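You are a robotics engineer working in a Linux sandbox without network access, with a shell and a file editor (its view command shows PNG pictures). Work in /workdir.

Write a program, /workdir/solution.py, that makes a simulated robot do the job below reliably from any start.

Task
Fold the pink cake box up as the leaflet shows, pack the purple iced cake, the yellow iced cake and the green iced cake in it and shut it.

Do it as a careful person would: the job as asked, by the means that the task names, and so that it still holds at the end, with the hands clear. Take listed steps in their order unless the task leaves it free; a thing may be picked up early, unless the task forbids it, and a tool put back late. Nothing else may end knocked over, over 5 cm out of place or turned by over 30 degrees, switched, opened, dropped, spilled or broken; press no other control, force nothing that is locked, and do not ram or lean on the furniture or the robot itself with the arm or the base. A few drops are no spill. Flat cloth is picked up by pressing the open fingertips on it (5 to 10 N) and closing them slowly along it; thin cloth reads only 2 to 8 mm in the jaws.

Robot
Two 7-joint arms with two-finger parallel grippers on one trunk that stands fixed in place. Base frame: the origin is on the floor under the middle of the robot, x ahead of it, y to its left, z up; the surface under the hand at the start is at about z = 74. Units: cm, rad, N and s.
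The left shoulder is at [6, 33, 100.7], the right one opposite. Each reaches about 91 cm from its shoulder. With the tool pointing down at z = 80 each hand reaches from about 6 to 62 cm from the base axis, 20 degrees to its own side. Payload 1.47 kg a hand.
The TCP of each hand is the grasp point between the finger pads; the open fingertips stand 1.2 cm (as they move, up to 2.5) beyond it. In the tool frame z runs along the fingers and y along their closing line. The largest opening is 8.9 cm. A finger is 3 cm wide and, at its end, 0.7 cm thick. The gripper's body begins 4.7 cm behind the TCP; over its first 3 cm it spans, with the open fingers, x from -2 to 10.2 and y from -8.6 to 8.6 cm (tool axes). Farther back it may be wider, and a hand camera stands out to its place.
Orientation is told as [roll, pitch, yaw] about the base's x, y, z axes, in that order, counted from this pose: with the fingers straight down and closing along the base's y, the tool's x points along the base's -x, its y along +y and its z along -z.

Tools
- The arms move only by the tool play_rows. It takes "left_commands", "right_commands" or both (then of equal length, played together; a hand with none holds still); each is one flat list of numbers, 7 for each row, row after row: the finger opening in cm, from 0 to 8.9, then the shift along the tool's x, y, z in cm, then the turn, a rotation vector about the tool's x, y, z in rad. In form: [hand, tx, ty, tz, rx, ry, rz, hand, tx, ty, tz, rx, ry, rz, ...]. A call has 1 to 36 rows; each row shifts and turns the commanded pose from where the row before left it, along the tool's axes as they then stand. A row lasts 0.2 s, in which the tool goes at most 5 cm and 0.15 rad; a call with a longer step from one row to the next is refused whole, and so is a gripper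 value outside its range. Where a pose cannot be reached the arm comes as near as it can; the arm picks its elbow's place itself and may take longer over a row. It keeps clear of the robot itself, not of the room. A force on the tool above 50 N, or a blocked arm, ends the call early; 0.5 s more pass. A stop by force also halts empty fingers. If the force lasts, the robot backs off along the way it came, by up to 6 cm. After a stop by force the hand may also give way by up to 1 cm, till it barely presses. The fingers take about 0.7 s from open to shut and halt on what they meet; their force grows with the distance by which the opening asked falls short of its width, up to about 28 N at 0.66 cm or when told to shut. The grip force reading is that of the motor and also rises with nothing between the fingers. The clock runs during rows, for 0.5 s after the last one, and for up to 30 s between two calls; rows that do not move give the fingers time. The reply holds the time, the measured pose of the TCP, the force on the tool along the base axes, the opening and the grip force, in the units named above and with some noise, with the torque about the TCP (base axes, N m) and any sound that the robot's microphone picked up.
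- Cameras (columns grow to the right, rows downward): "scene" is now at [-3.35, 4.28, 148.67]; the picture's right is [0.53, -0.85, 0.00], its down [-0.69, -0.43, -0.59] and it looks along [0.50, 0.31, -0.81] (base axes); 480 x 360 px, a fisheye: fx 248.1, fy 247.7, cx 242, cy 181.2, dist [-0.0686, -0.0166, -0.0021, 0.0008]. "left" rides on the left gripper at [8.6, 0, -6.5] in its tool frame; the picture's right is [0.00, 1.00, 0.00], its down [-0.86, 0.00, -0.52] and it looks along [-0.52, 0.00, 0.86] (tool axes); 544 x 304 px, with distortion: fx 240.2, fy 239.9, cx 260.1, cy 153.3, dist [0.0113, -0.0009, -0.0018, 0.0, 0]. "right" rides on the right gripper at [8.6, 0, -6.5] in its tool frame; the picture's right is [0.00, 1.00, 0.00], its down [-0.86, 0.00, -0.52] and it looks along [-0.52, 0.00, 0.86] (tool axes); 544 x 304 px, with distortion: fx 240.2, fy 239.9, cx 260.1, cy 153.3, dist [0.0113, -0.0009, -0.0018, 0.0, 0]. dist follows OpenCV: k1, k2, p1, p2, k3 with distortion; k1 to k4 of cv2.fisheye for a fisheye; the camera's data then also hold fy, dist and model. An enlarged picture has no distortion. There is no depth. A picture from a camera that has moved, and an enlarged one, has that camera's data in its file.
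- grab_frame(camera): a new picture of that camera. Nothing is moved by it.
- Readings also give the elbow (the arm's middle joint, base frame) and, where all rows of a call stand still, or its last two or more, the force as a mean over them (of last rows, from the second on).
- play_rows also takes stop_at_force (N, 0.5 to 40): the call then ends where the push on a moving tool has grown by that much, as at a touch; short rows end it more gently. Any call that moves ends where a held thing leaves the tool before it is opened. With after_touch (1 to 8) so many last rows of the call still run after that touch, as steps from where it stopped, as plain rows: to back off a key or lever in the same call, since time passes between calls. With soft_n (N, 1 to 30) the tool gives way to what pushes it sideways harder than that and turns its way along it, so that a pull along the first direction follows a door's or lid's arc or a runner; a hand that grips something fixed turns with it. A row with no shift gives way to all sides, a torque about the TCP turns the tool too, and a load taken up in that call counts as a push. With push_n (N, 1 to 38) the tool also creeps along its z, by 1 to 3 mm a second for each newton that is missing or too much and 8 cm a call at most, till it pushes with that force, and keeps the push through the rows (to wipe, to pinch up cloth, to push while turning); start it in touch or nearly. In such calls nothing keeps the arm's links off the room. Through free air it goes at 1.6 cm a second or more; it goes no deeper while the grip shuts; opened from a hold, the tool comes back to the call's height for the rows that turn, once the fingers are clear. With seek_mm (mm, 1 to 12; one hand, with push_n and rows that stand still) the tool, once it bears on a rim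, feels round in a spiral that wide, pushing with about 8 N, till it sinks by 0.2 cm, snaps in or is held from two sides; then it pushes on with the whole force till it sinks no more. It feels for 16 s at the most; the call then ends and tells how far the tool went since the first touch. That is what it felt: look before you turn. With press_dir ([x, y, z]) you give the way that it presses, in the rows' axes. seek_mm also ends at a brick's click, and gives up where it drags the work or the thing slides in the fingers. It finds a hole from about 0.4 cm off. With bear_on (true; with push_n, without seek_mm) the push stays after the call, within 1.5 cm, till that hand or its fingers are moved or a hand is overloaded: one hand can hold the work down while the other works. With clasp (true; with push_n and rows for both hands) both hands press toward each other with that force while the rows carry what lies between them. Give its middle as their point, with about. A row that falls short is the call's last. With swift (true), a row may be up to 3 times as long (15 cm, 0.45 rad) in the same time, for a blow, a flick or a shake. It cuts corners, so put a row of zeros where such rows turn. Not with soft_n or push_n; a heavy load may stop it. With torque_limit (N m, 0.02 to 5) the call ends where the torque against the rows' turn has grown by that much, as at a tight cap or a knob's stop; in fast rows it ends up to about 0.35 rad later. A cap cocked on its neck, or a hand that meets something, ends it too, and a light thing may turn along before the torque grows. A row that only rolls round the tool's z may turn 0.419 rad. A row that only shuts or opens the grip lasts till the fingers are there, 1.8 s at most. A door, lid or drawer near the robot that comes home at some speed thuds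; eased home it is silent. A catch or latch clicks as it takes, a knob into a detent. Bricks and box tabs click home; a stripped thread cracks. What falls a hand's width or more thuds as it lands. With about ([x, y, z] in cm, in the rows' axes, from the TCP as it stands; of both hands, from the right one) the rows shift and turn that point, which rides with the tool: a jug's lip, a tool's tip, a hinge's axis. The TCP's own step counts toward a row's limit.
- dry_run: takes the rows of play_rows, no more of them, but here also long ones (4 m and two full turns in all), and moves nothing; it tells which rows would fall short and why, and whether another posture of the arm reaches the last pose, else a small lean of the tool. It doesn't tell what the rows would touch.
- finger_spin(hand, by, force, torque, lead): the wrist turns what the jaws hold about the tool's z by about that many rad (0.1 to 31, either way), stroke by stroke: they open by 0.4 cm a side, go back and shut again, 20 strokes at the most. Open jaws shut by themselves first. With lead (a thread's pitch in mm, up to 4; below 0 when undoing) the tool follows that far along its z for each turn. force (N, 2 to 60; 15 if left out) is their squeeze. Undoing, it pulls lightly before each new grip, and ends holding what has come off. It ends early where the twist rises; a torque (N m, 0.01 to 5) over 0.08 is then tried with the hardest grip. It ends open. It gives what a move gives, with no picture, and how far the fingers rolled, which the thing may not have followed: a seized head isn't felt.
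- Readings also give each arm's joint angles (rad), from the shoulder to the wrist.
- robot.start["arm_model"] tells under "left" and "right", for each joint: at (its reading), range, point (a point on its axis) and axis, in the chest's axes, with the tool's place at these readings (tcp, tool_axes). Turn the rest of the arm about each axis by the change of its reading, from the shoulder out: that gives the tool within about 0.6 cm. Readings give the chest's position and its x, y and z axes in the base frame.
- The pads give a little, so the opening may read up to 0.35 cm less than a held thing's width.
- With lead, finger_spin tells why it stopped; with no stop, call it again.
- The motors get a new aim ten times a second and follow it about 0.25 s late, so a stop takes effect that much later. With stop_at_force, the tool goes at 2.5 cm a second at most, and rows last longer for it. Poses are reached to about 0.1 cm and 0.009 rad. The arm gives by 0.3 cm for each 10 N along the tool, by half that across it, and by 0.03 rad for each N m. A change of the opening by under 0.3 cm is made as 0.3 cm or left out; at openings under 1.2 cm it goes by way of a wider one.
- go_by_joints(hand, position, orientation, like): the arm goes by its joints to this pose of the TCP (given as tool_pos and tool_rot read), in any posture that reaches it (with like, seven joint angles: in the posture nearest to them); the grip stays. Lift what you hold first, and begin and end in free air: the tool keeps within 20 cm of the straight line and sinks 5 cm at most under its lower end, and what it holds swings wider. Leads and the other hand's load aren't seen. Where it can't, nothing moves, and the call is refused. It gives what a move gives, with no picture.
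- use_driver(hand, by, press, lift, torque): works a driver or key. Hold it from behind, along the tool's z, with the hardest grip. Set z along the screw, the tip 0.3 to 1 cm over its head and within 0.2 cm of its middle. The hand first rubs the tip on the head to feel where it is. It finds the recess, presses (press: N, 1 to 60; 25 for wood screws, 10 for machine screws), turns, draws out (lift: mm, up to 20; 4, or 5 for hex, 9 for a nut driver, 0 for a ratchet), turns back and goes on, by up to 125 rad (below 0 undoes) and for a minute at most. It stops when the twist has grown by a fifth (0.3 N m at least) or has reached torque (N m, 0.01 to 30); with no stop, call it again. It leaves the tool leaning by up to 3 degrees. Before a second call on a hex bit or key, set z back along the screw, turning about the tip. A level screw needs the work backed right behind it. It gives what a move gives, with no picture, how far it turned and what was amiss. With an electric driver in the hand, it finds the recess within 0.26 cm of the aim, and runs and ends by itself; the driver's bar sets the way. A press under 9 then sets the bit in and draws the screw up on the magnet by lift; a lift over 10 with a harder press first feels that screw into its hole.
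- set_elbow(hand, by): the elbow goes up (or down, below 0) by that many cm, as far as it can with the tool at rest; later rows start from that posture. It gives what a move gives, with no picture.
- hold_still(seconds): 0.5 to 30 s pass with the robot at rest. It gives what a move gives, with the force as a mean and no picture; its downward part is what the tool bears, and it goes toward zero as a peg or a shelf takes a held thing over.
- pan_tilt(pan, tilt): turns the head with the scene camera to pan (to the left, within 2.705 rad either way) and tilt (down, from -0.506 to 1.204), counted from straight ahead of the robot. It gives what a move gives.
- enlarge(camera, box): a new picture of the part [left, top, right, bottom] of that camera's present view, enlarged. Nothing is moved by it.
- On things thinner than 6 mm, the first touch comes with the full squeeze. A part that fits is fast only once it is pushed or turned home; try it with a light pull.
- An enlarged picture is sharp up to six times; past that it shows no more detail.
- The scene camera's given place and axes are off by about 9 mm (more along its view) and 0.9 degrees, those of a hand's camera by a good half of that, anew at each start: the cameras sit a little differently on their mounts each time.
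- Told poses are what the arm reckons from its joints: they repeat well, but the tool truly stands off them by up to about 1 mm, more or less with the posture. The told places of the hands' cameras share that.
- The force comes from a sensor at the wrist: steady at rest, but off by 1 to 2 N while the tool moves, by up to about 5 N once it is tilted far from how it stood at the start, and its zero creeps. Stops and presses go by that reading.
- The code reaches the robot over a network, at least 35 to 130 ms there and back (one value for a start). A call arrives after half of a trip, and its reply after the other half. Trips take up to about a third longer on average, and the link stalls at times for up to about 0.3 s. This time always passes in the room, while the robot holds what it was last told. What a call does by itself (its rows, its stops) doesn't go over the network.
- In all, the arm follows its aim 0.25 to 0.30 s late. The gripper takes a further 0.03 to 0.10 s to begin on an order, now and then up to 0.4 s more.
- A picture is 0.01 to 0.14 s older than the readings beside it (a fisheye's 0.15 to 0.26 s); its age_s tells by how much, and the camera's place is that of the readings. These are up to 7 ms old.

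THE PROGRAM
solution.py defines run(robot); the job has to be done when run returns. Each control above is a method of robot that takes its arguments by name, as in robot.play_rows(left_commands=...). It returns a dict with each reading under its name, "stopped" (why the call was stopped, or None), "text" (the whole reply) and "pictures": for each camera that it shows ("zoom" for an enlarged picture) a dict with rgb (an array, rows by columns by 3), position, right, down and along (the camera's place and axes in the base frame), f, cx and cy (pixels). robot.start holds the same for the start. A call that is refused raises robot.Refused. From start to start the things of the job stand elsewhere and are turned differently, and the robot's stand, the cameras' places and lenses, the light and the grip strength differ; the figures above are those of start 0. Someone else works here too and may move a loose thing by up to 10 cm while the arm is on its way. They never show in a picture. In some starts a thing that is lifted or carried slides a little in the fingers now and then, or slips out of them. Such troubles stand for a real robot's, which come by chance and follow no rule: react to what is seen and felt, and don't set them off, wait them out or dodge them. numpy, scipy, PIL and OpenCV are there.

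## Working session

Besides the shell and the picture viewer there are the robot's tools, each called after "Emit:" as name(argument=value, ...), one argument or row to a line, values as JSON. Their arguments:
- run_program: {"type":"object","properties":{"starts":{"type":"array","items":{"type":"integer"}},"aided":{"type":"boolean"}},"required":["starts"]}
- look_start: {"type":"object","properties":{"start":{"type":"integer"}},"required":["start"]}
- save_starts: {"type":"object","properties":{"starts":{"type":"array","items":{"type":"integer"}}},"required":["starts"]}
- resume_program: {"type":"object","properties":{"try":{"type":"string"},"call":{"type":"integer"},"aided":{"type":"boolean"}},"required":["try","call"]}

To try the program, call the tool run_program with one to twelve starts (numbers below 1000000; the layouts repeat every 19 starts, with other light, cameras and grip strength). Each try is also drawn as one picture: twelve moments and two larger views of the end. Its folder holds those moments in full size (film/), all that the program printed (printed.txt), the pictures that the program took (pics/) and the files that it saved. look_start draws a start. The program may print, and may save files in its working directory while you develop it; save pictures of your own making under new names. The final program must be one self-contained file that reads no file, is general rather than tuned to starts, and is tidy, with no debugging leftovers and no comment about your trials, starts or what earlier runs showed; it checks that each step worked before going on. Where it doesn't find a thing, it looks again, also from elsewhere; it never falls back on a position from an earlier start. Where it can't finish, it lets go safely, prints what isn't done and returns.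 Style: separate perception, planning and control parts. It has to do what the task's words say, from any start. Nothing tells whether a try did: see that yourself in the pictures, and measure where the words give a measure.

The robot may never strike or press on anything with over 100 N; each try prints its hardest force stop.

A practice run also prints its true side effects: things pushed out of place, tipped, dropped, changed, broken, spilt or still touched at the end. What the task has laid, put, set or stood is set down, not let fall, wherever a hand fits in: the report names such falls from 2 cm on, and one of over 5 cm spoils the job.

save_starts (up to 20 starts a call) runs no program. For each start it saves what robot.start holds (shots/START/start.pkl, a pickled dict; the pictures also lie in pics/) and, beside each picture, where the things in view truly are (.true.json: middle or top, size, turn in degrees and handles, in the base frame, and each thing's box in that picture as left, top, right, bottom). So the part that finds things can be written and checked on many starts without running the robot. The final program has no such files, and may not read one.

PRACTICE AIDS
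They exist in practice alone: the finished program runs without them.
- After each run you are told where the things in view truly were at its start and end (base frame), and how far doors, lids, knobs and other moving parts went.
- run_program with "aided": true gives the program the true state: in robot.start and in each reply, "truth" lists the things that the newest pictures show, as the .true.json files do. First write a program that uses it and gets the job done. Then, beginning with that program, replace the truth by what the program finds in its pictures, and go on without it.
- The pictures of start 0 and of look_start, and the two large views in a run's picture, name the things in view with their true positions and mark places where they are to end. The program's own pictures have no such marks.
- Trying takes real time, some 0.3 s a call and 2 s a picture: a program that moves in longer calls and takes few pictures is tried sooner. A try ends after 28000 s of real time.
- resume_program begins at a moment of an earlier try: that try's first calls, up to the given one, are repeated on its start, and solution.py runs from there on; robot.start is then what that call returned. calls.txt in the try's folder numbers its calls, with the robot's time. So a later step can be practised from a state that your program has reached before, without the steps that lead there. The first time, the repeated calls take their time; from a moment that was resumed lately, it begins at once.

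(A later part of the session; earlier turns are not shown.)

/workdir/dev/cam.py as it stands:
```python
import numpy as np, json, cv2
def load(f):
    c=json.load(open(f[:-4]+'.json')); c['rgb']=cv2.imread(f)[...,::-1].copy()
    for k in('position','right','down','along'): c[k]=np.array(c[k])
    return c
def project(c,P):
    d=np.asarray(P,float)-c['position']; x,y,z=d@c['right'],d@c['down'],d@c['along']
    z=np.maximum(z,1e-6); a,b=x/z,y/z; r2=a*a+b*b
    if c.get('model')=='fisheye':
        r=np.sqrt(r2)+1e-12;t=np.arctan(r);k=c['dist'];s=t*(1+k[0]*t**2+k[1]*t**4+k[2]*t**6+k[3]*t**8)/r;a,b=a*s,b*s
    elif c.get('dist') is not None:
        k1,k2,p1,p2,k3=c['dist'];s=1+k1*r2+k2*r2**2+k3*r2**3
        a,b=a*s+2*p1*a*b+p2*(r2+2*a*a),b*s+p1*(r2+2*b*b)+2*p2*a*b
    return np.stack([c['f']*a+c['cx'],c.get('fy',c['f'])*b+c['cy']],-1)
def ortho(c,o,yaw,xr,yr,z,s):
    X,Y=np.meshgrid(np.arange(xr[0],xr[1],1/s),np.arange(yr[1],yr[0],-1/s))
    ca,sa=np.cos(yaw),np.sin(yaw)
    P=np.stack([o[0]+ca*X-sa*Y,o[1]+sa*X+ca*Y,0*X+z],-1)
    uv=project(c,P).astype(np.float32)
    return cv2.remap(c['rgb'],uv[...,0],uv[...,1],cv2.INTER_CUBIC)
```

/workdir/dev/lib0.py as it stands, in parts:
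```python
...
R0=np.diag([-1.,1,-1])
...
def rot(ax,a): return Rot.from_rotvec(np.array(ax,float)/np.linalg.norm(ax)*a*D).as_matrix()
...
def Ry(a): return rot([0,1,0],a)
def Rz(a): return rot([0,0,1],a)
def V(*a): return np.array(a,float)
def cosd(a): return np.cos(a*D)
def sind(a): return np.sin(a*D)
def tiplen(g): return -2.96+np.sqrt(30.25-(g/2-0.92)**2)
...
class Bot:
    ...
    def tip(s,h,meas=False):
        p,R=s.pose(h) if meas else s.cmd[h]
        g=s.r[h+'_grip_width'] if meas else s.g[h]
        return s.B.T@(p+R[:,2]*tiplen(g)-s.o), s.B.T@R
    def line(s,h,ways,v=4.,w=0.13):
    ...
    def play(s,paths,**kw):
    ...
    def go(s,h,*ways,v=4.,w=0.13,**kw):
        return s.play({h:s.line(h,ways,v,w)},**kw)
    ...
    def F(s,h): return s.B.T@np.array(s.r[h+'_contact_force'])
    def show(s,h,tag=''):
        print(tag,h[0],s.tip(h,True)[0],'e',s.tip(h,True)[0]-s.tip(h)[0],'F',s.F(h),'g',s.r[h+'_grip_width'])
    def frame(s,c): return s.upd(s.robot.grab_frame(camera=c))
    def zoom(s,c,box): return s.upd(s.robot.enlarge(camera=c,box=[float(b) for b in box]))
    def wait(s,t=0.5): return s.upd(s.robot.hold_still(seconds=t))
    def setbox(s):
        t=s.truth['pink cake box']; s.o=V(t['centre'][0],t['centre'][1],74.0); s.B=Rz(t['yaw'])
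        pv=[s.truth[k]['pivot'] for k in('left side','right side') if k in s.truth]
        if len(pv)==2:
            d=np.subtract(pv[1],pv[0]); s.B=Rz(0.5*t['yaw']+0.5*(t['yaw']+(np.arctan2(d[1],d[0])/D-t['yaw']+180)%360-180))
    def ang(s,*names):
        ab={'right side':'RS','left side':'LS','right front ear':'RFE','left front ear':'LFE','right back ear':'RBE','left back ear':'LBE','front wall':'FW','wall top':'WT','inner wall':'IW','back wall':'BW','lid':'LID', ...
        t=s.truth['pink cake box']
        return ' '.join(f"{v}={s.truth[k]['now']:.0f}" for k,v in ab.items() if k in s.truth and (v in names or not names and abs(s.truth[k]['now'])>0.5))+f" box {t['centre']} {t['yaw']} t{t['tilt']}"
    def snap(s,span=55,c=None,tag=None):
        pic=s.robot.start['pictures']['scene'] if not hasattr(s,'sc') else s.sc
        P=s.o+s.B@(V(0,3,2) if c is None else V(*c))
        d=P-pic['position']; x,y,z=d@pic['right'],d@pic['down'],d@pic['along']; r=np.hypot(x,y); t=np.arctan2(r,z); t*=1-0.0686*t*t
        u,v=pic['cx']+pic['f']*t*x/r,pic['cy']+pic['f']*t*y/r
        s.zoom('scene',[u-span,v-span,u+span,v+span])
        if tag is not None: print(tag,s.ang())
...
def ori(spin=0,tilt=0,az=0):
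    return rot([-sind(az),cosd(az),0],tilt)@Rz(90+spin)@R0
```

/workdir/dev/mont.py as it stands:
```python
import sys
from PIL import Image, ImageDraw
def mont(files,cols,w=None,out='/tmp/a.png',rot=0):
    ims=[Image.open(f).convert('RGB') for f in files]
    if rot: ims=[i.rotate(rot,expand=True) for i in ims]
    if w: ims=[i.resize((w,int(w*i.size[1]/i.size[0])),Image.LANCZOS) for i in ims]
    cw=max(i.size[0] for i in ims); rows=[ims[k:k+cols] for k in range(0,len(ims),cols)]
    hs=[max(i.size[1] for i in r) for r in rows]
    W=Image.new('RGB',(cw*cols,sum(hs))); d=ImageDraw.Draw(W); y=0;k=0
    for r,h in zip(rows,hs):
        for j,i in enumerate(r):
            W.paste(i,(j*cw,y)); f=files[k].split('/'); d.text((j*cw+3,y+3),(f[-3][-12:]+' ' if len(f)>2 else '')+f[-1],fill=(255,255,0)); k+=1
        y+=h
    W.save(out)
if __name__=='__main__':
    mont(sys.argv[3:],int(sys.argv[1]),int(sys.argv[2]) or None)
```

Emit:
run_program(
  starts=[9],
  aided=true,
)

```text
start 9: the program ran to its end; ended at 158 s after 62 calls; force stops 0; side effects: cake box is still touched; picture: runs/006_start9/film.png
truly, at the start (base frame, cm): pink cake box middle [46.5, 19.9, 74.1], turned -72.0 degrees; purple iced cake middle [53.7, 43.2, 75.2], turned -58.0 degrees; pink cake box inside top [46.7, 20.0, 74.3], turned -72.0 degrees; yellow iced cake middle [29.3, 34.1, 75.2], turned 91.0 degrees; green iced cake middle [35.3, -13.0, 75.2], turned -87.0 degrees; pink cake box right front ear middle [41.1, 6.9, 74.1], turned to -0.0 degrees (shut 90.0, open 0.0); pink cake box right side middle [49.8, 9.6, 74.1], turned to 0.0 degrees (shut 90.0, open 0.0); pink cake box left front ear middle [34.6, 27.5, 74.1], turned to -0.0 degrees (shut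 90.0, open 0.0); pink cake box right back ear middle [58.1, 12.3, 74.1], turned to 0.0 degrees (shut 90.0, open 0.0); pink cake box front wall middle [38.1, 17.2, 74.1], turned to -0.0 degrees (shut 90.0, open 0.0); pink cake box wall top middle [35.7, 16.5, 74.1], turned to -0.0 degrees (shut 90.0, open 0.0); pink cake box inner wall middle [33.4, 15.7, 74.1], turned to 0.0 degrees (shut 90.0, open 0.0); pink cake box left side middle [43.2, 30.2, 74.1], turned to 0.0 degrees (shut 90.0, open 0.0); pink cake box back wall middle [54.9, 22.6, 74.1], turned to -0.0 degrees (shut 90.0, open 0.0); pink cake box right lid wing middle [66.0, 15.8, 74.1], turned to 0.0 degrees (shut 90.0, open 0.0); pink cake box left back ear middle [51.6, 32.8, 74.1], turned to 0.0 degrees (shut 90.0, open 0.0)
truly, at the end (base frame, cm): pink cake box middle [46.6, 19.9, 74.1], turned -72.0 degrees; purple iced cake middle [53.7, 43.2, 75.2], turned -58.0 degrees; pink cake box inside top [46.8, 20.0, 74.3], turned -72.0 degrees; yellow iced cake middle [29.3, 34.1, 75.2], turned 91.0 degrees; green iced cake middle [35.3, -13.0, 75.2], turned -87.0 degrees; pink cake box right side middle [49.9, 9.6, 74.2], turned to 0.1 degrees (shut 90.0, open 0.0); pink cake box back wall middle [55.0, 22.6, 74.1], turned to 0.0 degrees (shut 90.0, open 0.0); pink cake box front wall middle [38.2, 17.2, 74.1], turned to 0.0 degrees (shut 90.0, open 0.0); pink cake box right back ear middle [58.2, 12.3, 74.2], turned to 0.1 degrees (shut 90.0, open 0.0); pink cake box right front ear middle [41.3, 6.9, 74.2], turned to -0.0 degrees (shut 90.0, open 0.0); pink cake box left side middle [43.3, 30.2, 74.2], turned to 0.1 degrees (shut 90.0, open 0.0); pink cake box wall top middle [35.8, 16.5, 74.2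], turned to -0.0 degrees (shut 90.0, open 0.0); pink cake box inner wall middle [33.5, 15.8, 74.2], turned to -0.0 degrees (shut 90.0, open 0.0); pink cake box left back ear middle [51.7, 32.9, 74.2], turned to 0.1 degrees (shut 90.0, open 0.0); pink cake box left front ear middle [34.7, 27.5, 74.2], turned to -0.0 degrees (shut 90.0, open 0.0); pink cake box lid middle [62.9, 25.1, 74.2], turned to -0.0 degrees (shut 90.0, open 0.0)
truly, parts that move: pink cake box right front ear turns from 90 (shut) to 0 (open) degrees: -0 at the start, -0 to -0 on the way, -0 at the end; pink cake box right side turns from 90 (shut) to 0 (open) degrees: 0 at the start, 0 to 9.3 on the way, 0.1 at the end; pink cake box left front ear turns from 90 (shut) to 0 (open) degrees: -0 at the start, -0 to -0 on the way, -0 at the end; pink cake box right back ear turns from 90 (shut) to 0 (open) degrees: 0 at the start, 0 to 0.1 on the way, 0.1 at the end; pink cake box front wall turns from 90 (shut) to 0 (open) degrees: -0 at the start, -0 to -0 on the way, 0 at the end; pink cake box wall top turns from 90 (shut) to 0 (open) degrees: -0 at the start, -0 to -0 on the way, -0 at the end; pink cake box inner wall turns from 90 (shut) to 0 (open) degrees: 0 at the start, 0 to 0 on the way, -0 at the end; pink cake box left side turns from 90 (shut) to 0 (open) degrees: 0 at the start, 0 to 0.1 on the way, 0.1 at the end
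ad pan, tilt: [0.344, 0.935]
table [13.57 -0.07 -0.02] [0.16 0.16 0.2 ] [-0.8 -5.1 16. ]
    [13.48  0.02 -0.04] [ 0.95 -0.31  1.9 ] [-0.64 -5.26 16.1 ]
    [13.3  -0.   -0.02] [1.36 0.3  2.  ] [-0.74 -4.91 15.9 ]
    [13.14 -0.03 -0.01] [1.55 0.24 2.4 ] [-0.71 -4.81 15.8 ]
    [13.01 -0.04 -0.03] [ 1.37 -0.65  3.1 ] [-0.89 -5.39 16.7 ]
    [12.88 -0.01 -0.04] [1.51 0.46 2.2 ] [-0.71 -4.81 15.9 ]
    [12.86 -0.01 -0.04] [3.67 0.29 2.6 ] [-0.67 -4.72 15.8 ]
    [12.84 -0.02 -0.04] [ 4.78 -0.48  2.9 ] [-0.55 -4.65 15.8 ]
    [12.82 -0.01 -0.05] [ 6.15 -1.13  3.4 ] [-0.61 -4.53 15.7 ]
  up 3 [12.83 -0.02 -0.04] [5.56 0.32 0.5 ] [-0.77 -4.69 15.9 ]  box [46.5, 19.9, 74.1] -72.0 t0
  up 6 [12.81  0.    0.11] [ 6.35  0.8  -0.6 ] [-0.61 -4.53 15.9 ] RS=2 box [46.5, 19.9, 74.1] -72.0 t0
  up 10 [12.8  -0.02  0.35] [ 6.06  0.89 -1.4 ] [-0.8  -4.47 15.9 ] RS=5 box [46.5, 19.9, 74.1] -72.0 t0
  up 15 [12.73 -0.03  0.66] [ 5.81  1.08 -2.1 ] [-0.71 -4.5  15.8 ] RS=9 box [46.5, 19.9, 74.1] -72.0 t0
  up 20 [12.09 -0.05  1.33] [ 0.   0.  -0.3] [-0.65 -4.31 15.6 ]  box [46.5, 19.9, 74.1] -72.0 t0
  up 30 [11.77 -0.    2.03] [-0.16  0.16 -0.2 ] [-0.62 -4.21 15.7 ]  box [46.5, 19.9, 74.1] -72.0 t0
  up 40 [11.4  -0.04  2.61] [ 0.16  0.16 -0.2 ] [-0.49 -4.15 15.6 ]  box [46.5, 19.9, 74.1] -72.0 t0
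rel  box [46.5, 19.9, 74.1] -72.0 t0
rel 10  box [46.6, 19.9, 74.1] -72.0 t0
[11.98 -0.01  0.62] [-0.16  0.16  0.1 ] [ 0.   -3.26 15.1 ]  box [46.6, 19.9, 74.1] -72.0 t0
[11.02  0.02  1.49] [-0.22 -0.03  0.2 ] [-0.03 -3.04 14.9 ]  box [46.6, 19.9, 74.1] -72.0 t0
[10.57  0.03  2.45] [ 0.13 -0.25 -0.1 ] [-0.16 -3.1  15.  ]  box [46.6, 19.9, 74.1] -72.0 t0
[10.07  0.06  2.97] [0. 0. 0.] [-0.19 -2.88 14.7 ]  box [46.6, 19.9, 74.1] -72.0 t0
[9.22 0.08 3.27] [-0.16  0.16  0.  ] [-0.35 -3.04 15.  ]  box [46.6, 19.9, 74.1] -72.0 t0
[8.54 0.03 3.24] [-0.16  0.16 -0.1 ] [-0.09 -2.91 14.8 ]  box [46.6, 19.9, 74.1] -72.0 t0
[15.01  0.    3.29] [ 0.06 -0.13 -0.3 ] [-0.32 -2.94 14.8 ]  box [46.6, 19.9, 74.1] -72.0 t0
[8.61 0.04 3.22] [-0.13  0.25 -0.2 ] [ 0.06 -2.75 14.7 ]  box [46.6, 19.9, 74.1] -72.0 t0
[7.59 0.07 3.22] [ 0.06  0.19 -0.2 ] [ 0.03 -2.85 14.7 ]  box [46.6, 19.9, 74.1] -72.0 t0
[ 6.86 -0.    2.94] [-0.13 -0.06  0.1 ] [-0.03 -3.04 15.1 ]  box [46.6, 19.9, 74.1] -72.0 t0
[11.99 -0.04  3.29] [-0.38  0.12 -0.2 ] [-0.19 -2.56 14.7 ]  box [46.6, 19.9, 74.1] -72.0 t0
rel 10  box [46.6, 19.9, 74.1] -72.0 t0
rel 40  box [46.6, 19.9, 74.1] -72.0 t0
rel 100  box [46.6, 19.9, 74.1] -72.0 t0
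```

```bash
cd /workdir/dev && cat > e4.py <<'EOF'
def run(robot):
    b=Bot(robot); b.setbox()
    RL=ori(0,45,180)
    b.go(L,((0,0,15),RL,0),((2,0,2),RL,0))
    b.go(L,((2,0,0),),v=0.3,stop_at_force=3)
    b.play({L:[b.cmd[L]+(0,)]*5},push_n=25,bear_on=True,press_dir=list(b.cmd[L][1].T@V(0,0,-1))); b.show(L,'press')
    g=3.5;RR=ori(0,5,0)
    ax=RR[:,1]; ax=ax*np.sign(ax[0]); o=-ax*g/2
    b.go(Rr,(V(14,0,6)+o,RR,g),(V(13.6,0,1)+o,RR,g))
    b.go(Rr,(V(13.6,0,-0.6)+o,),v=0.2,stop_at_force=2); print('table',b.tip(Rr,1)[0]-o,b.F(Rr),b.F(L))
    p=b.tip(Rr)[0]-V(0,0,0.1)
    for i in range(12):
        p=p-V(0.3,0,0)
        b.go(Rr,(p,)); print('   ',b.tip(Rr,1)[0]-o,b.F(Rr),b.F(L))
        if b.F(Rr)[0]>13: break
    e=b.tip(Rr,1)[0]; over=e[0]-p[0]
    for a in (5,10,15,20,25,30,40,50,60):
        T=min(a*0.35,5)
        N=over*9
        b.go(Rr,(e+V(4.3*(cosd(a)-1),0,4.3*sind(a))+V((-N*cosd(a)-T*sind(a))/9,0,(-N*sind(a)+T*cosd(a))/20),),v=0.5); b.snap(); print('  up',a,b.tip(Rr,1)[0]-o,b.F(Rr),b.F(L),b.ang())
    b.go(Rr,(V(14.5,0,2.8)+o,));b.snap(tag='rel')
    b.wait(10);b.snap(tag='rel 10')
    b.go(Rr,(V(14.5,0,6)+o,));
    RR=ori(0,45,0)
    b.go(Rr,((15,0,6),RR,0),((15,0,0.7),RR,0))
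    for x,z in ((12,0.7),(11,1.5),(10.5,2.5),(10,3),(9.2,3.3),(8.5,3.3),(15,3.3),(8.5,3.3),(7.5,3.3),(6.8,3.0),(12,3.3)):
        b.go(Rr,((x,0,z),),v=0.7); b.snap(); print(b.tip(Rr,1)[0],b.F(Rr),b.ang())
    b.wait(10);b.snap(tag='rel 10')
    b.wait(30);b.snap(tag='rel 40')
    b.wait(30);b.wait(30);b.snap(tag='rel 100')
EOF
cat lib0.py e4.py > ../solution.py
```

```text
(no output)
```

Emit:
run_program(
  starts=[9],
  aided=true,
)

```text
start 9: the program ran to its end; ended at 160 s after 65 calls; force stops 0; side effects: cake box is still touched; picture: runs/007_start9/film.png
truly, at the start (base frame, cm): pink cake box middle [46.5, 19.9, 74.1], turned -72.0 degrees; purple iced cake middle [53.7, 43.2, 75.2], turned -58.0 degrees; pink cake box inside top [46.7, 20.0, 74.3], turned -72.0 degrees; yellow iced cake middle [29.3, 34.1, 75.2], turned 91.0 degrees; green iced cake middle [35.3, -13.0, 75.2], turned -87.0 degrees; pink cake box right front ear middle [41.1, 6.9, 74.1], turned to -0.0 degrees (shut 90.0, open 0.0); pink cake box right side middle [49.8, 9.6, 74.1], turned to 0.0 degrees (shut 90.0, open 0.0); pink cake box left front ear middle [34.6, 27.5, 74.1], turned to -0.0 degrees (shut 90.0, open 0.0); pink cake box right back ear middle [58.1, 12.3, 74.1], turned to 0.0 degrees (shut 90.0, open 0.0); pink cake box front wall middle [38.1, 17.2, 74.1], turned to -0.0 degrees (shut 90.0, open 0.0); pink cake box wall top middle [35.7, 16.5, 74.1], turned to -0.0 degrees (shut 90.0, open 0.0); pink cake box inner wall middle [33.4, 15.7, 74.1], turned to 0.0 degrees (shut 90.0, open 0.0); pink cake box left side middle [43.2, 30.2, 74.1], turned to 0.0 degrees (shut 90.0, open 0.0); pink cake box back wall middle [54.9,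 22.6, 74.1], turned to -0.0 degrees (shut 90.0, open 0.0); pink cake box right lid wing middle [66.0, 15.8, 74.1], turned to 0.0 degrees (shut 90.0, open 0.0); pink cake box left back ear middle [51.6, 32.8, 74.1], turned to 0.0 degrees (shut 90.0, open 0.0)
truly, at the end (base frame, cm): pink cake box middle [46.8, 20.4, 74.1], turned -72.0 degrees; purple iced cake middle [53.7, 43.2, 75.2], turned -58.0 degrees; pink cake box inside top [47.0, 20.5, 74.3], turned -72.0 degrees; yellow iced cake middle [29.3, 34.1, 75.2], turned 91.0 degrees; green iced cake middle [35.3, -13.0, 75.2], turned -87.0 degrees; pink cake box right side middle [49.8, 11.0, 75.9], turned to 56.0 degrees (shut 90.0, open 0.0); pink cake box back wall middle [55.2, 23.1, 74.2], turned to 0.2 degrees (shut 90.0, open 0.0); pink cake box front wall middle [38.4, 17.7, 74.2], turned to 0.1 degrees (shut 90.0, open 0.0); pink cake box right front ear middle [41.2, 8.3, 75.9], turned to 0.2 degrees (shut 90.0, open 0.0); pink cake box right back ear middle [58.1, 13.7, 75.9], turned to 0.1 degrees (shut 90.0, open 0.0); pink cake box left side middle [43.5, 30.7, 74.2], turned to 0.1 degrees (shut 90.0, open 0.0); pink cake box wall top middle [36.0, 16.9, 74.2], turned to -0.0 degrees (shut 90.0, open 0.0); pink cake box inner wall middle [33.7, 16.2, 74.2], turned to -0.0 degrees (shut 90.0, open 0.0); pink cake box left back ear middle [51.8, 33.3, 74.2], turned to 0.2 degrees (shut 90.0, open 0.0); pink cake box left front ear middle [34.9, 27.9, 74.2], turned to 0.1 degrees (shut 90.0, open 0.0); pink cake box lid middle [63.1, 25.6, 74.2], turned to -0.2 degrees (shut 90.0, open 0.0)
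truly, parts that move: pink cake box right front ear turns from 90 (shut) to 0 (open) degrees: -0 at the start, -0 to 0.2 on the way, 0.2 at the end; pink cake box right side turns from 90 (shut) to 0 (open) degrees: 0 at the start, 0 to 105.2 on the way, 56 at the end; pink cake box left front ear turns from 90 (shut) to 0 (open) degrees: -0 at the start, -0 to 0.2 on the way, 0.1 at the end; pink cake box right back ear turns from 90 (shut) to 0 (open) degrees: 0 at the start, 0 to 0.1 on the way, 0.1 at the end; pink cake box front wall turns from 90 (shut) to 0 (open) degrees: -0 at the start, -0 to 0.1 on the way, 0.1 at the end; pink cake box wall top turns from 90 (shut) to 0 (open) degrees: -0 at the start, -0 to -0 on the way, -0 at the end; pink cake box inner wall turns from 90 (shut) to 0 (open) degrees: 0 at the start, 0 to 0 on the way, -0 at the end; pink cake box left side turns from 90 (shut) to 0 (open) degrees: 0 at the start, 0 to 0.1 on the way, 0.1 at the end
3.8 ]
  SHORT right 1.17 0.024 [0.637, 0.716, 0.134, 1.641, -0.04, 0.764, -2.676]
    [12.67  0.17 -0.08] [14.08 -3.26  6.7 ] [-2.15 -5.72 23.5 ]
  up 5 [12.13  0.35 -0.05] [18.91  0.02  0.6 ] [-7.6 -4.7 26.3]  box [46.6, 20.6, 74.1] -72.0 t0
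  stopped: stopped in row 1 (right hand): the held thing left the tool; the commanded pose is now the measured one
  up 10 [12.29  0.37  0.19] [ 2.49  0.57 -0.7 ] [-7.76 -4.86 26.7 ] RS=4 box [46.6, 20.6, 74.1] -72.0 t0
  up 15 [12.07  0.37  0.86] [11.47  0.73 -1.4 ] [-7.44 -4.54 26.1 ] RS=13 box [46.6, 20.6, 74.1] -72.0 t0
  up 20 [11.96  0.38  1.24] [11.67  0.35 -0.7 ] [-7.48 -4.32 26.1 ] RS=18 box [46.6, 20.6, 74.1] -72.0 t0
  up 25 [11.81  0.35  1.57] [12.24 -0.15  0.6 ] [-7.45 -4.23 26.  ] RS=23 box [46.6, 20.6, 74.1] -72.0 t0
  up 30 [11.64  0.38  1.93] [12.44 -1.16  1.7 ] [-7.32 -4.16 25.9 ] RS=28 box [46.6, 20.6, 74.1] -72.0 t0
  up 40 [11.15  0.39  2.65] [11.56 -1.61  4.1 ] [-7.39 -4.04 25.7 ] RS=40 box [46.6, 20.6, 74.1] -72.0 t0
  up 50 [10.49  0.38  3.25] [10.12 -2.51  6.3 ] [-7.3  -3.75 25.6 ] RS=52 box [46.6, 20.6, 74.1] -72.0 t0
  up 60 [9.73 0.4  3.78] [ 7.87 -2.32  7.8 ] [-7.23 -3.56 25.4 ] RS=65 box [46.6, 20.6, 74.1] -72.0 t0
rel RS=29 box [46.6, 20.6, 74.1] -72.0 t0
rel 10 RS=29 box [46.7, 20.5, 74.1] -72.0 t0
[12.06  0.06  0.84] [ 6.17 -3.03  2.6 ] RS=30 box [46.7, 20.5, 74.1] -72.0 t0
[11.23  0.07  1.86] [ 9.45 -4.92  6.8 ] RS=48 box [46.7, 20.5, 74.1] -72.0 t0
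[10.51  0.1   2.5 ] [ 3.68 -0.65 -0.1 ] RS=56 box [46.7, 20.5, 74.1] -72.0 t0
[9.96 0.1  2.85] [ 2.87  0.76 -3.2 ] RS=66 box [46.7, 20.5, 74.1] -72.0 t0
[9.27 0.08 3.15] [ 3.16  0.35 -3.2 ] RS=78 box [46.7, 20.5, 74.1] -72.0 t0
[8.48 0.1  3.28] [ 3.67 -0.34 -0.7 ] RS=90 box [46.7, 20.5, 74.1] -72.0 t0
[14.82 -0.04  3.35] [-0.06  0.13 -0.3 ] RS=44 box [46.7, 20.5, 74.1] -72.0 t0
  SHORT right 1.2 0.014 [-0.386, 1.213, 1.161, 1.845, -0.471, 0.539, -2.745]
[8.31 0.11 4.51] [ 4.74 -5.2  18.2 ] RS=82 box [46.7, 20.5, 74.1] -72.0 t0
  SHORT right 1.25 0.022 [-0.358, 1.236, 1.159, 1.834, -0.475, 0.511, -2.745]
[6.78 0.13 4.37] [-3.99 -2.61 28.6 ] RS=105 box [46.7, 20.5, 74.1] -72.0 t0
  SHORT right 2.85 0.039 [-0.349, 1.262, 1.096, 1.827, -0.496, 0.494, -2.756]
[ 8.29 -0.13  0.48] [10.11 -2.2  -0.5 ] RS=102 box [46.7, 20.5, 74.1] -72.0 t0
[11.33 -0.13  3.65] [0.31 0.64 0.  ] RS=56 box [46.7, 20.5, 74.1] -72.0 t0
rel 10 RS=56 box [46.7, 20.5, 74.1] -72.0 t0
rel 40 RS=56 box [46.8, 20.4, 74.1] -72.0 t0
rel 100 RS=56 box [46.8, 20.4, 74.1] -72.0 t0
```

```bash
cd /workdir
cd dev; python3 -c "
from cam import *
s=4
W=np.zeros((4*400,5*480,3),np.uint8)
for i in range(19):
    c=load(f'../shots/{i}/pics/000_scene.png')
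    im=ortho(c,[0,0],np.radians(-90),(-70,50),(10,110),74.1,s)
    for x in range(20,110,20): cv2.line(im,(0,(110-x)*s),(480,(110-x)*s),(255,255,255),1); cv2.putText(im,str(x),(0,(110-x)*s),0,.45,(255,255,0))
    for y in range(-40,70,20): cv2.line(im,((70-y)*s,0),((70-y)*s,400),(255,255,255) if y else (0,255,0),1); cv2.putText(im,str(y),((70-y)*s,395),0,.45,(255,255,0))
    cv2.putText(im,str(i),(430,30),0,1,(255,0,0),2)
    W[i//5*400:i//5*400+400,i%5*480:i%5*480+480]=im
cv2.imwrite('/tmp/a.png',cv2.resize(W[...,::-1],None,fx=.83,fy=.83,interpolation=cv2.INTER_AREA))
"
```

```text
(no output)
```

View /tmp/a.png

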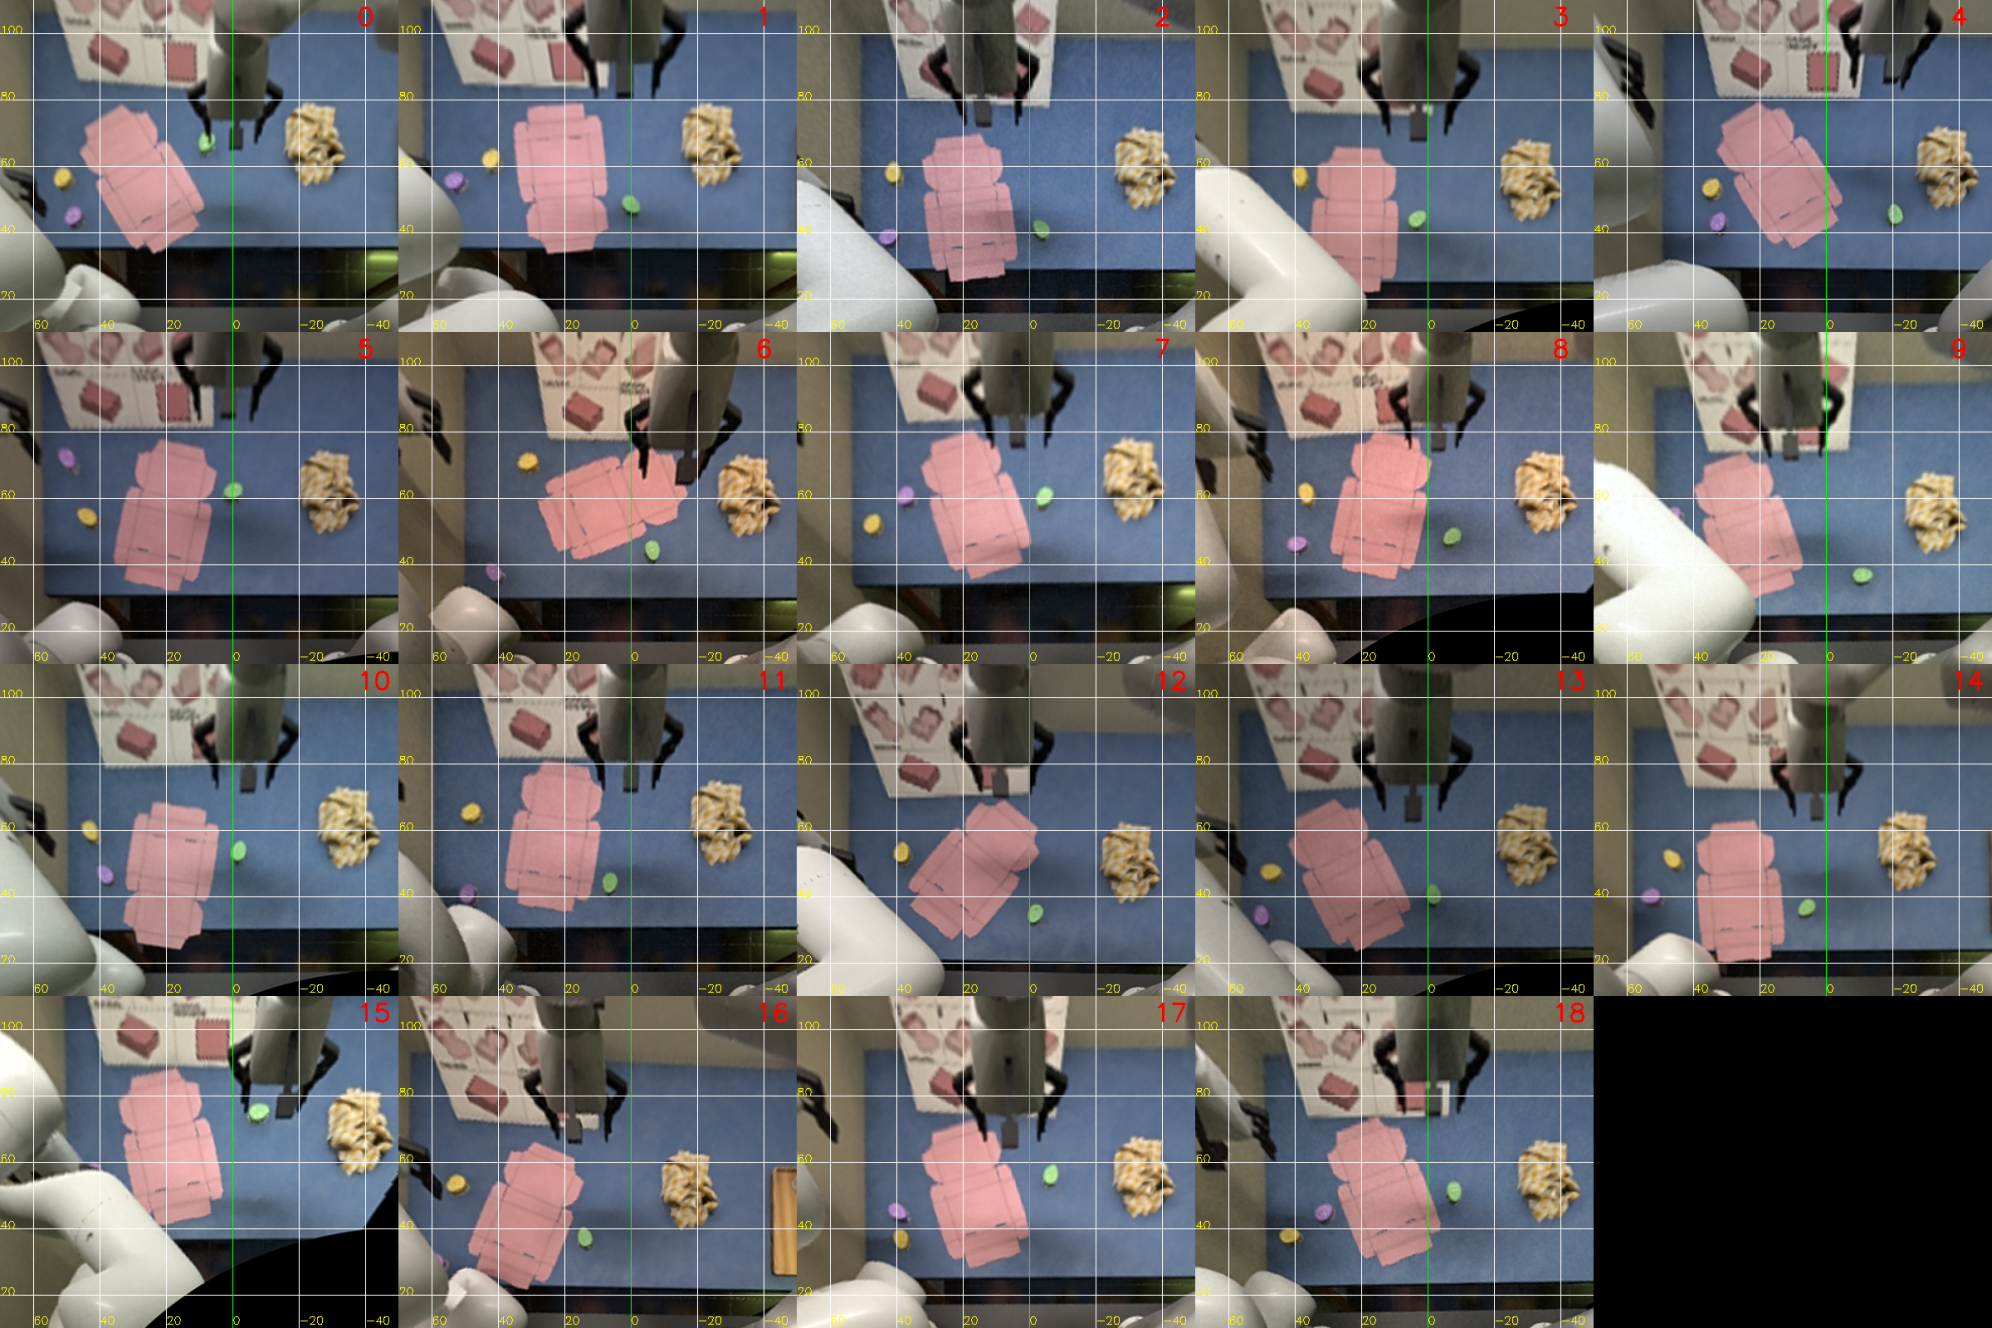

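```bash
cd /workdir
cd dev; cat > e5.py <<'EOF'
def hand(yaw,tilt=0,az=0): return rot([-sind(az),cosd(az),0],tilt)@Rz(yaw)@R0
def run(robot):
    b=Bot(robot); b.o=V(0,0,74)
    b.go(L,((45,30,25),hand(-90)))
    R=hand(-90)@Ry(31.2)
    for c in ((62,26,20),(53.7,43.2,12)):
        b.go(L,(V(*c)-R@V(8.6,0,-6.5-1.27),R)); b.frame(L)
    b.zoom(L,[190,90,330,220])
    t=b.truth['green iced cake']; c=V(*t['centre'])-b.o; print(t)
    R=hand(-87)
    b.go(Rr,(c+V(0,0,10),R,7)); b.frame(Rr)
    b.go(Rr,(c+V(0,0,-0.7),R,7)); b.frame(Rr); b.zoom(Rr,[160,140,360,300])
    for g in (5,4.6,4.3,5,4.2,5,4.1,5,4.0,5,3.9,5,3.8):
        b.go(Rr,(None,R,g)); b.wait(0.8)
        if g<5:
            s=(g,b.r['right_grip_width'],b.r['right_gripper_force'],b.F(Rr))
            b.go(Rr,(c+V(0,0,0.1),)); b.wait(0.8); b.frame(Rr); print(s,b.r['right_grip_width'],b.r['right_gripper_force'],b.F(Rr),b.truth['green iced cake']['centre'],{k:v for k,v in b.truth['green iced cake'].items() if k not in('name','centre','foot_top_z')})
            b.go(Rr,(c+V(0,0,-0.7),))
    b.go(Rr,(None,R,6),(c+V(0,0,5),)); b.frame(Rr)
EOF
cat lib0.py e5.py > ../solution.py
```

```text
(no output)
```

Emit:
run_program(
  starts=[9],
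  aided=true,
)

```text
start 9: the program ran to its end; ended at 66 s after 67 calls; force stops 0; side effects: none; picture: runs/008_start9/film.png
truly, at the start (base frame, cm): pink cake box middle [46.5, 19.9, 74.1], turned -72.0 degrees; purple iced cake middle [53.7, 43.2, 75.2], turned -58.0 degrees; pink cake box inside top [46.7, 20.0, 74.3], turned -72.0 degrees; yellow iced cake middle [29.3, 34.1, 75.2], turned 91.0 degrees; green iced cake middle [35.3, -13.0, 75.2], turned -87.0 degrees; pink cake box right front ear middle [41.1, 6.9, 74.1], turned to -0.0 degrees (shut 90.0, open 0.0); pink cake box right side middle [49.8, 9.6, 74.1], turned to 0.0 degrees (shut 90.0, open 0.0); pink cake box left front ear middle [34.6, 27.5, 74.1], turned to -0.0 degrees (shut 90.0, open 0.0); pink cake box right back ear middle [58.1, 12.3, 74.1], turned to 0.0 degrees (shut 90.0, open 0.0); pink cake box front wall middle [38.1, 17.2, 74.1], turned to -0.0 degrees (shut 90.0, open 0.0); pink cake box wall top middle [35.7, 16.5, 74.1], turned to -0.0 degrees (shut 90.0, open 0.0); pink cake box inner wall middle [33.4, 15.7, 74.1], turned to 0.0 degrees (shut 90.0, open 0.0); pink cake box left side middle [43.2, 30.2, 74.1], turned to 0.0 degrees (shut 90.0, open 0.0); pink cake box back wall middle [54.9, 22.6, 74.1], turned to -0.0 degrees (shut 90.0, open 0.0); pink cake box right lid wing middle [66.0, 15.8, 74.1], turned to 0.0 degrees (shut 90.0, open 0.0); pink cake box left back ear middle [51.6, 32.8, 74.1], turned to 0.0 degrees (shut 90.0, open 0.0)
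truly, at the end (base frame, cm): pink cake box middle [46.5, 19.9, 74.1], turned -72.0 degrees; purple iced cake middle [60.9, 44.8, 75.2], turned -50.0 degrees; pink cake box inside top [46.7, 20.0, 74.3], turned -72.0 degrees; yellow iced cake middle [29.3, 34.1, 75.2], turned 91.0 degrees; green iced cake middle [35.4, -13.1, 75.2], turned -89.0 degrees; pink cake box left back ear middle [51.6, 32.8, 74.1], turned to 0.0 degrees (shut 90.0, open 0.0); pink cake box left lid wing middle [60.1, 34.5, 74.1], turned to 0.0 degrees (shut 90.0, open 0.0); pink cake box left side middle [43.2, 30.2, 74.1], turned to 0.0 degrees (shut 90.0, open 0.0); pink cake box back wall middle [54.9, 22.6, 74.1], turned to -0.0 degrees (shut 90.0, open 0.0); pink cake box lid middle [62.8, 25.1, 74.1], turned to -0.0 degrees (shut 90.0, open 0.0); pink cake box lid flap middle [70.3, 27.5, 74.1], turned to 0.0 degrees (shut 90.0, open 0.0); pink cake box right front ear middle [41.1, 6.9, 74.1], turned to -0.0 degrees (shut 90.0, open 0.0); pink cake box left front ear middle [34.6, 27.5, 74.1], turned to -0.0 degrees (shut 90.0, open 0.0); pink cake box right lid wing middle [66.0, 15.8, 74.1], turned to 0.0 degrees (shut 90.0, open 0.0); pink cake box front wall middle [38.1, 17.2, 74.1], turned to -0.0 degrees (shut 90.0, open 0.0); pink cake box right back ear middle [58.1, 12.3, 74.1], turned to 0.0 degrees (shut 90.0, open 0.0)
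truly, parts that move: pink cake box right front ear turns from 90 (shut) to 0 (open) degrees: -0 at the start, -0 to -0 on the way, -0 at the end; pink cake box right side turns from 90 (shut) to 0 (open) degrees: 0 at the start, 0 to 0 on the way, 0 at the end; pink cake box left front ear turns from 90 (shut) to 0 (open) degrees: -0 at the start, -0 to -0 on the way, -0 at the end; pink cake box right back ear turns from 90 (shut) to 0 (open) degrees: 0 at the start, 0 to 0 on the way, 0 at the end; pink cake box front wall turns from 90 (shut) to 0 (open) degrees: -0 at the start, -0 to -0 on the way, -0 at the end; pink cake box wall top turns from 90 (shut) to 0 (open) degrees: -0 at the start, -0 to -0 on the way, -0 at the end; pink cake box inner wall turns from 90 (shut) to 0 (open) degrees: 0 at the start, 0 to 0 on the way, 0 at the end; pink cake box left side turns from 90 (shut) to 0 (open) degrees: 0 at the start, 0 to 0 on the way, 0 at the end
{'name': 'green iced cake', 'centre': [35.3, -13.0, 75.2], 'size': [5.9, 4.3, 2.5], 'yaw': -87.0, 'tilt': 0, 'foot_top_z': [74.0, 76.5]}
(4.6, 4.6, 0.2, array([ 0.3, -0.1, -0.3])) 4.6 0.0 [ 0.   0.2 -0.1] [35.3, -13.0, 75.2] {'size': [5.9, 4.3, 2.5], 'yaw': -87.0, 'tilt': 0}
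(4.3, 4.28, 0.1, array([ 0.2,  0. , -0.4])) 4.28 0.3 [-0.1  0.1 -0.4] [35.3, -13.0, 75.3] {'size': [5.9, 4.3, 2.5], 'yaw': -88.0, 'tilt': 0}
(4.2, 4.24, 0.6, array([ 0.2,  0.1, -0.5])) 4.2 0.5 [ 0.3  0.  -0.5] [35.4, -13.1, 75.7] {'size': [5.9, 4.3, 2.5], 'yaw': -88.0, 'tilt': 10}
  stopped: stopped in row 1 (right hand): the held thing left the tool; the commanded pose is now the measured one
(4.1, 4.12, 0.3, array([0. , 0.2, 0. ])) 4.12 1.1 [ 0.3  0.  -0.5] [35.3, -13.1, 75.7] {'size': [5.9, 4.3, 2.5], 'yaw': -88.0, 'tilt': 9}
(4.0, 4.04, 0.6, array([-0.3,  0.3, -0.2])) 4.04 0.4 [ 0.3  0.  -0.4] [35.3, -13.1, 75.8] {'size': [5.9, 4.3, 2.5], 'yaw': -89.0, 'tilt': 11}
  stopped: stopped in row 1 (right hand): the held thing left the tool; the commanded pose is now the measured one
(3.9, 3.93, 0.9, array([0.3, 0.2, 0. ])) 3.93 0.9 [ 0.2 -0.1 -0.5] [35.3, -13.1, 75.9] {'size': [5.9, 4.3, 2.5], 'yaw': -89.0, 'tilt': 0}
  stopped: stopped in row 1 (right hand): the held thing left the tool; the commanded pose is now the measured one
(3.8, 3.87, 1.4, array([ 0.2,  0.1, -0.2])) 3.87 1.3 [ 0.2 -0.3 -0.6] [35.3, -13.1, 76.0] {'size': [5.9, 4.3, 2.5], 'yaw': -89.0, 'tilt': 0}
```

```bash
cd /workdir; d=$(ls -d runs/* | tail -1); python3 dev/mont.py 3 0 $(ls $d/pics/*.png | sed -n 4,9p)
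```

```text
(no output)
```

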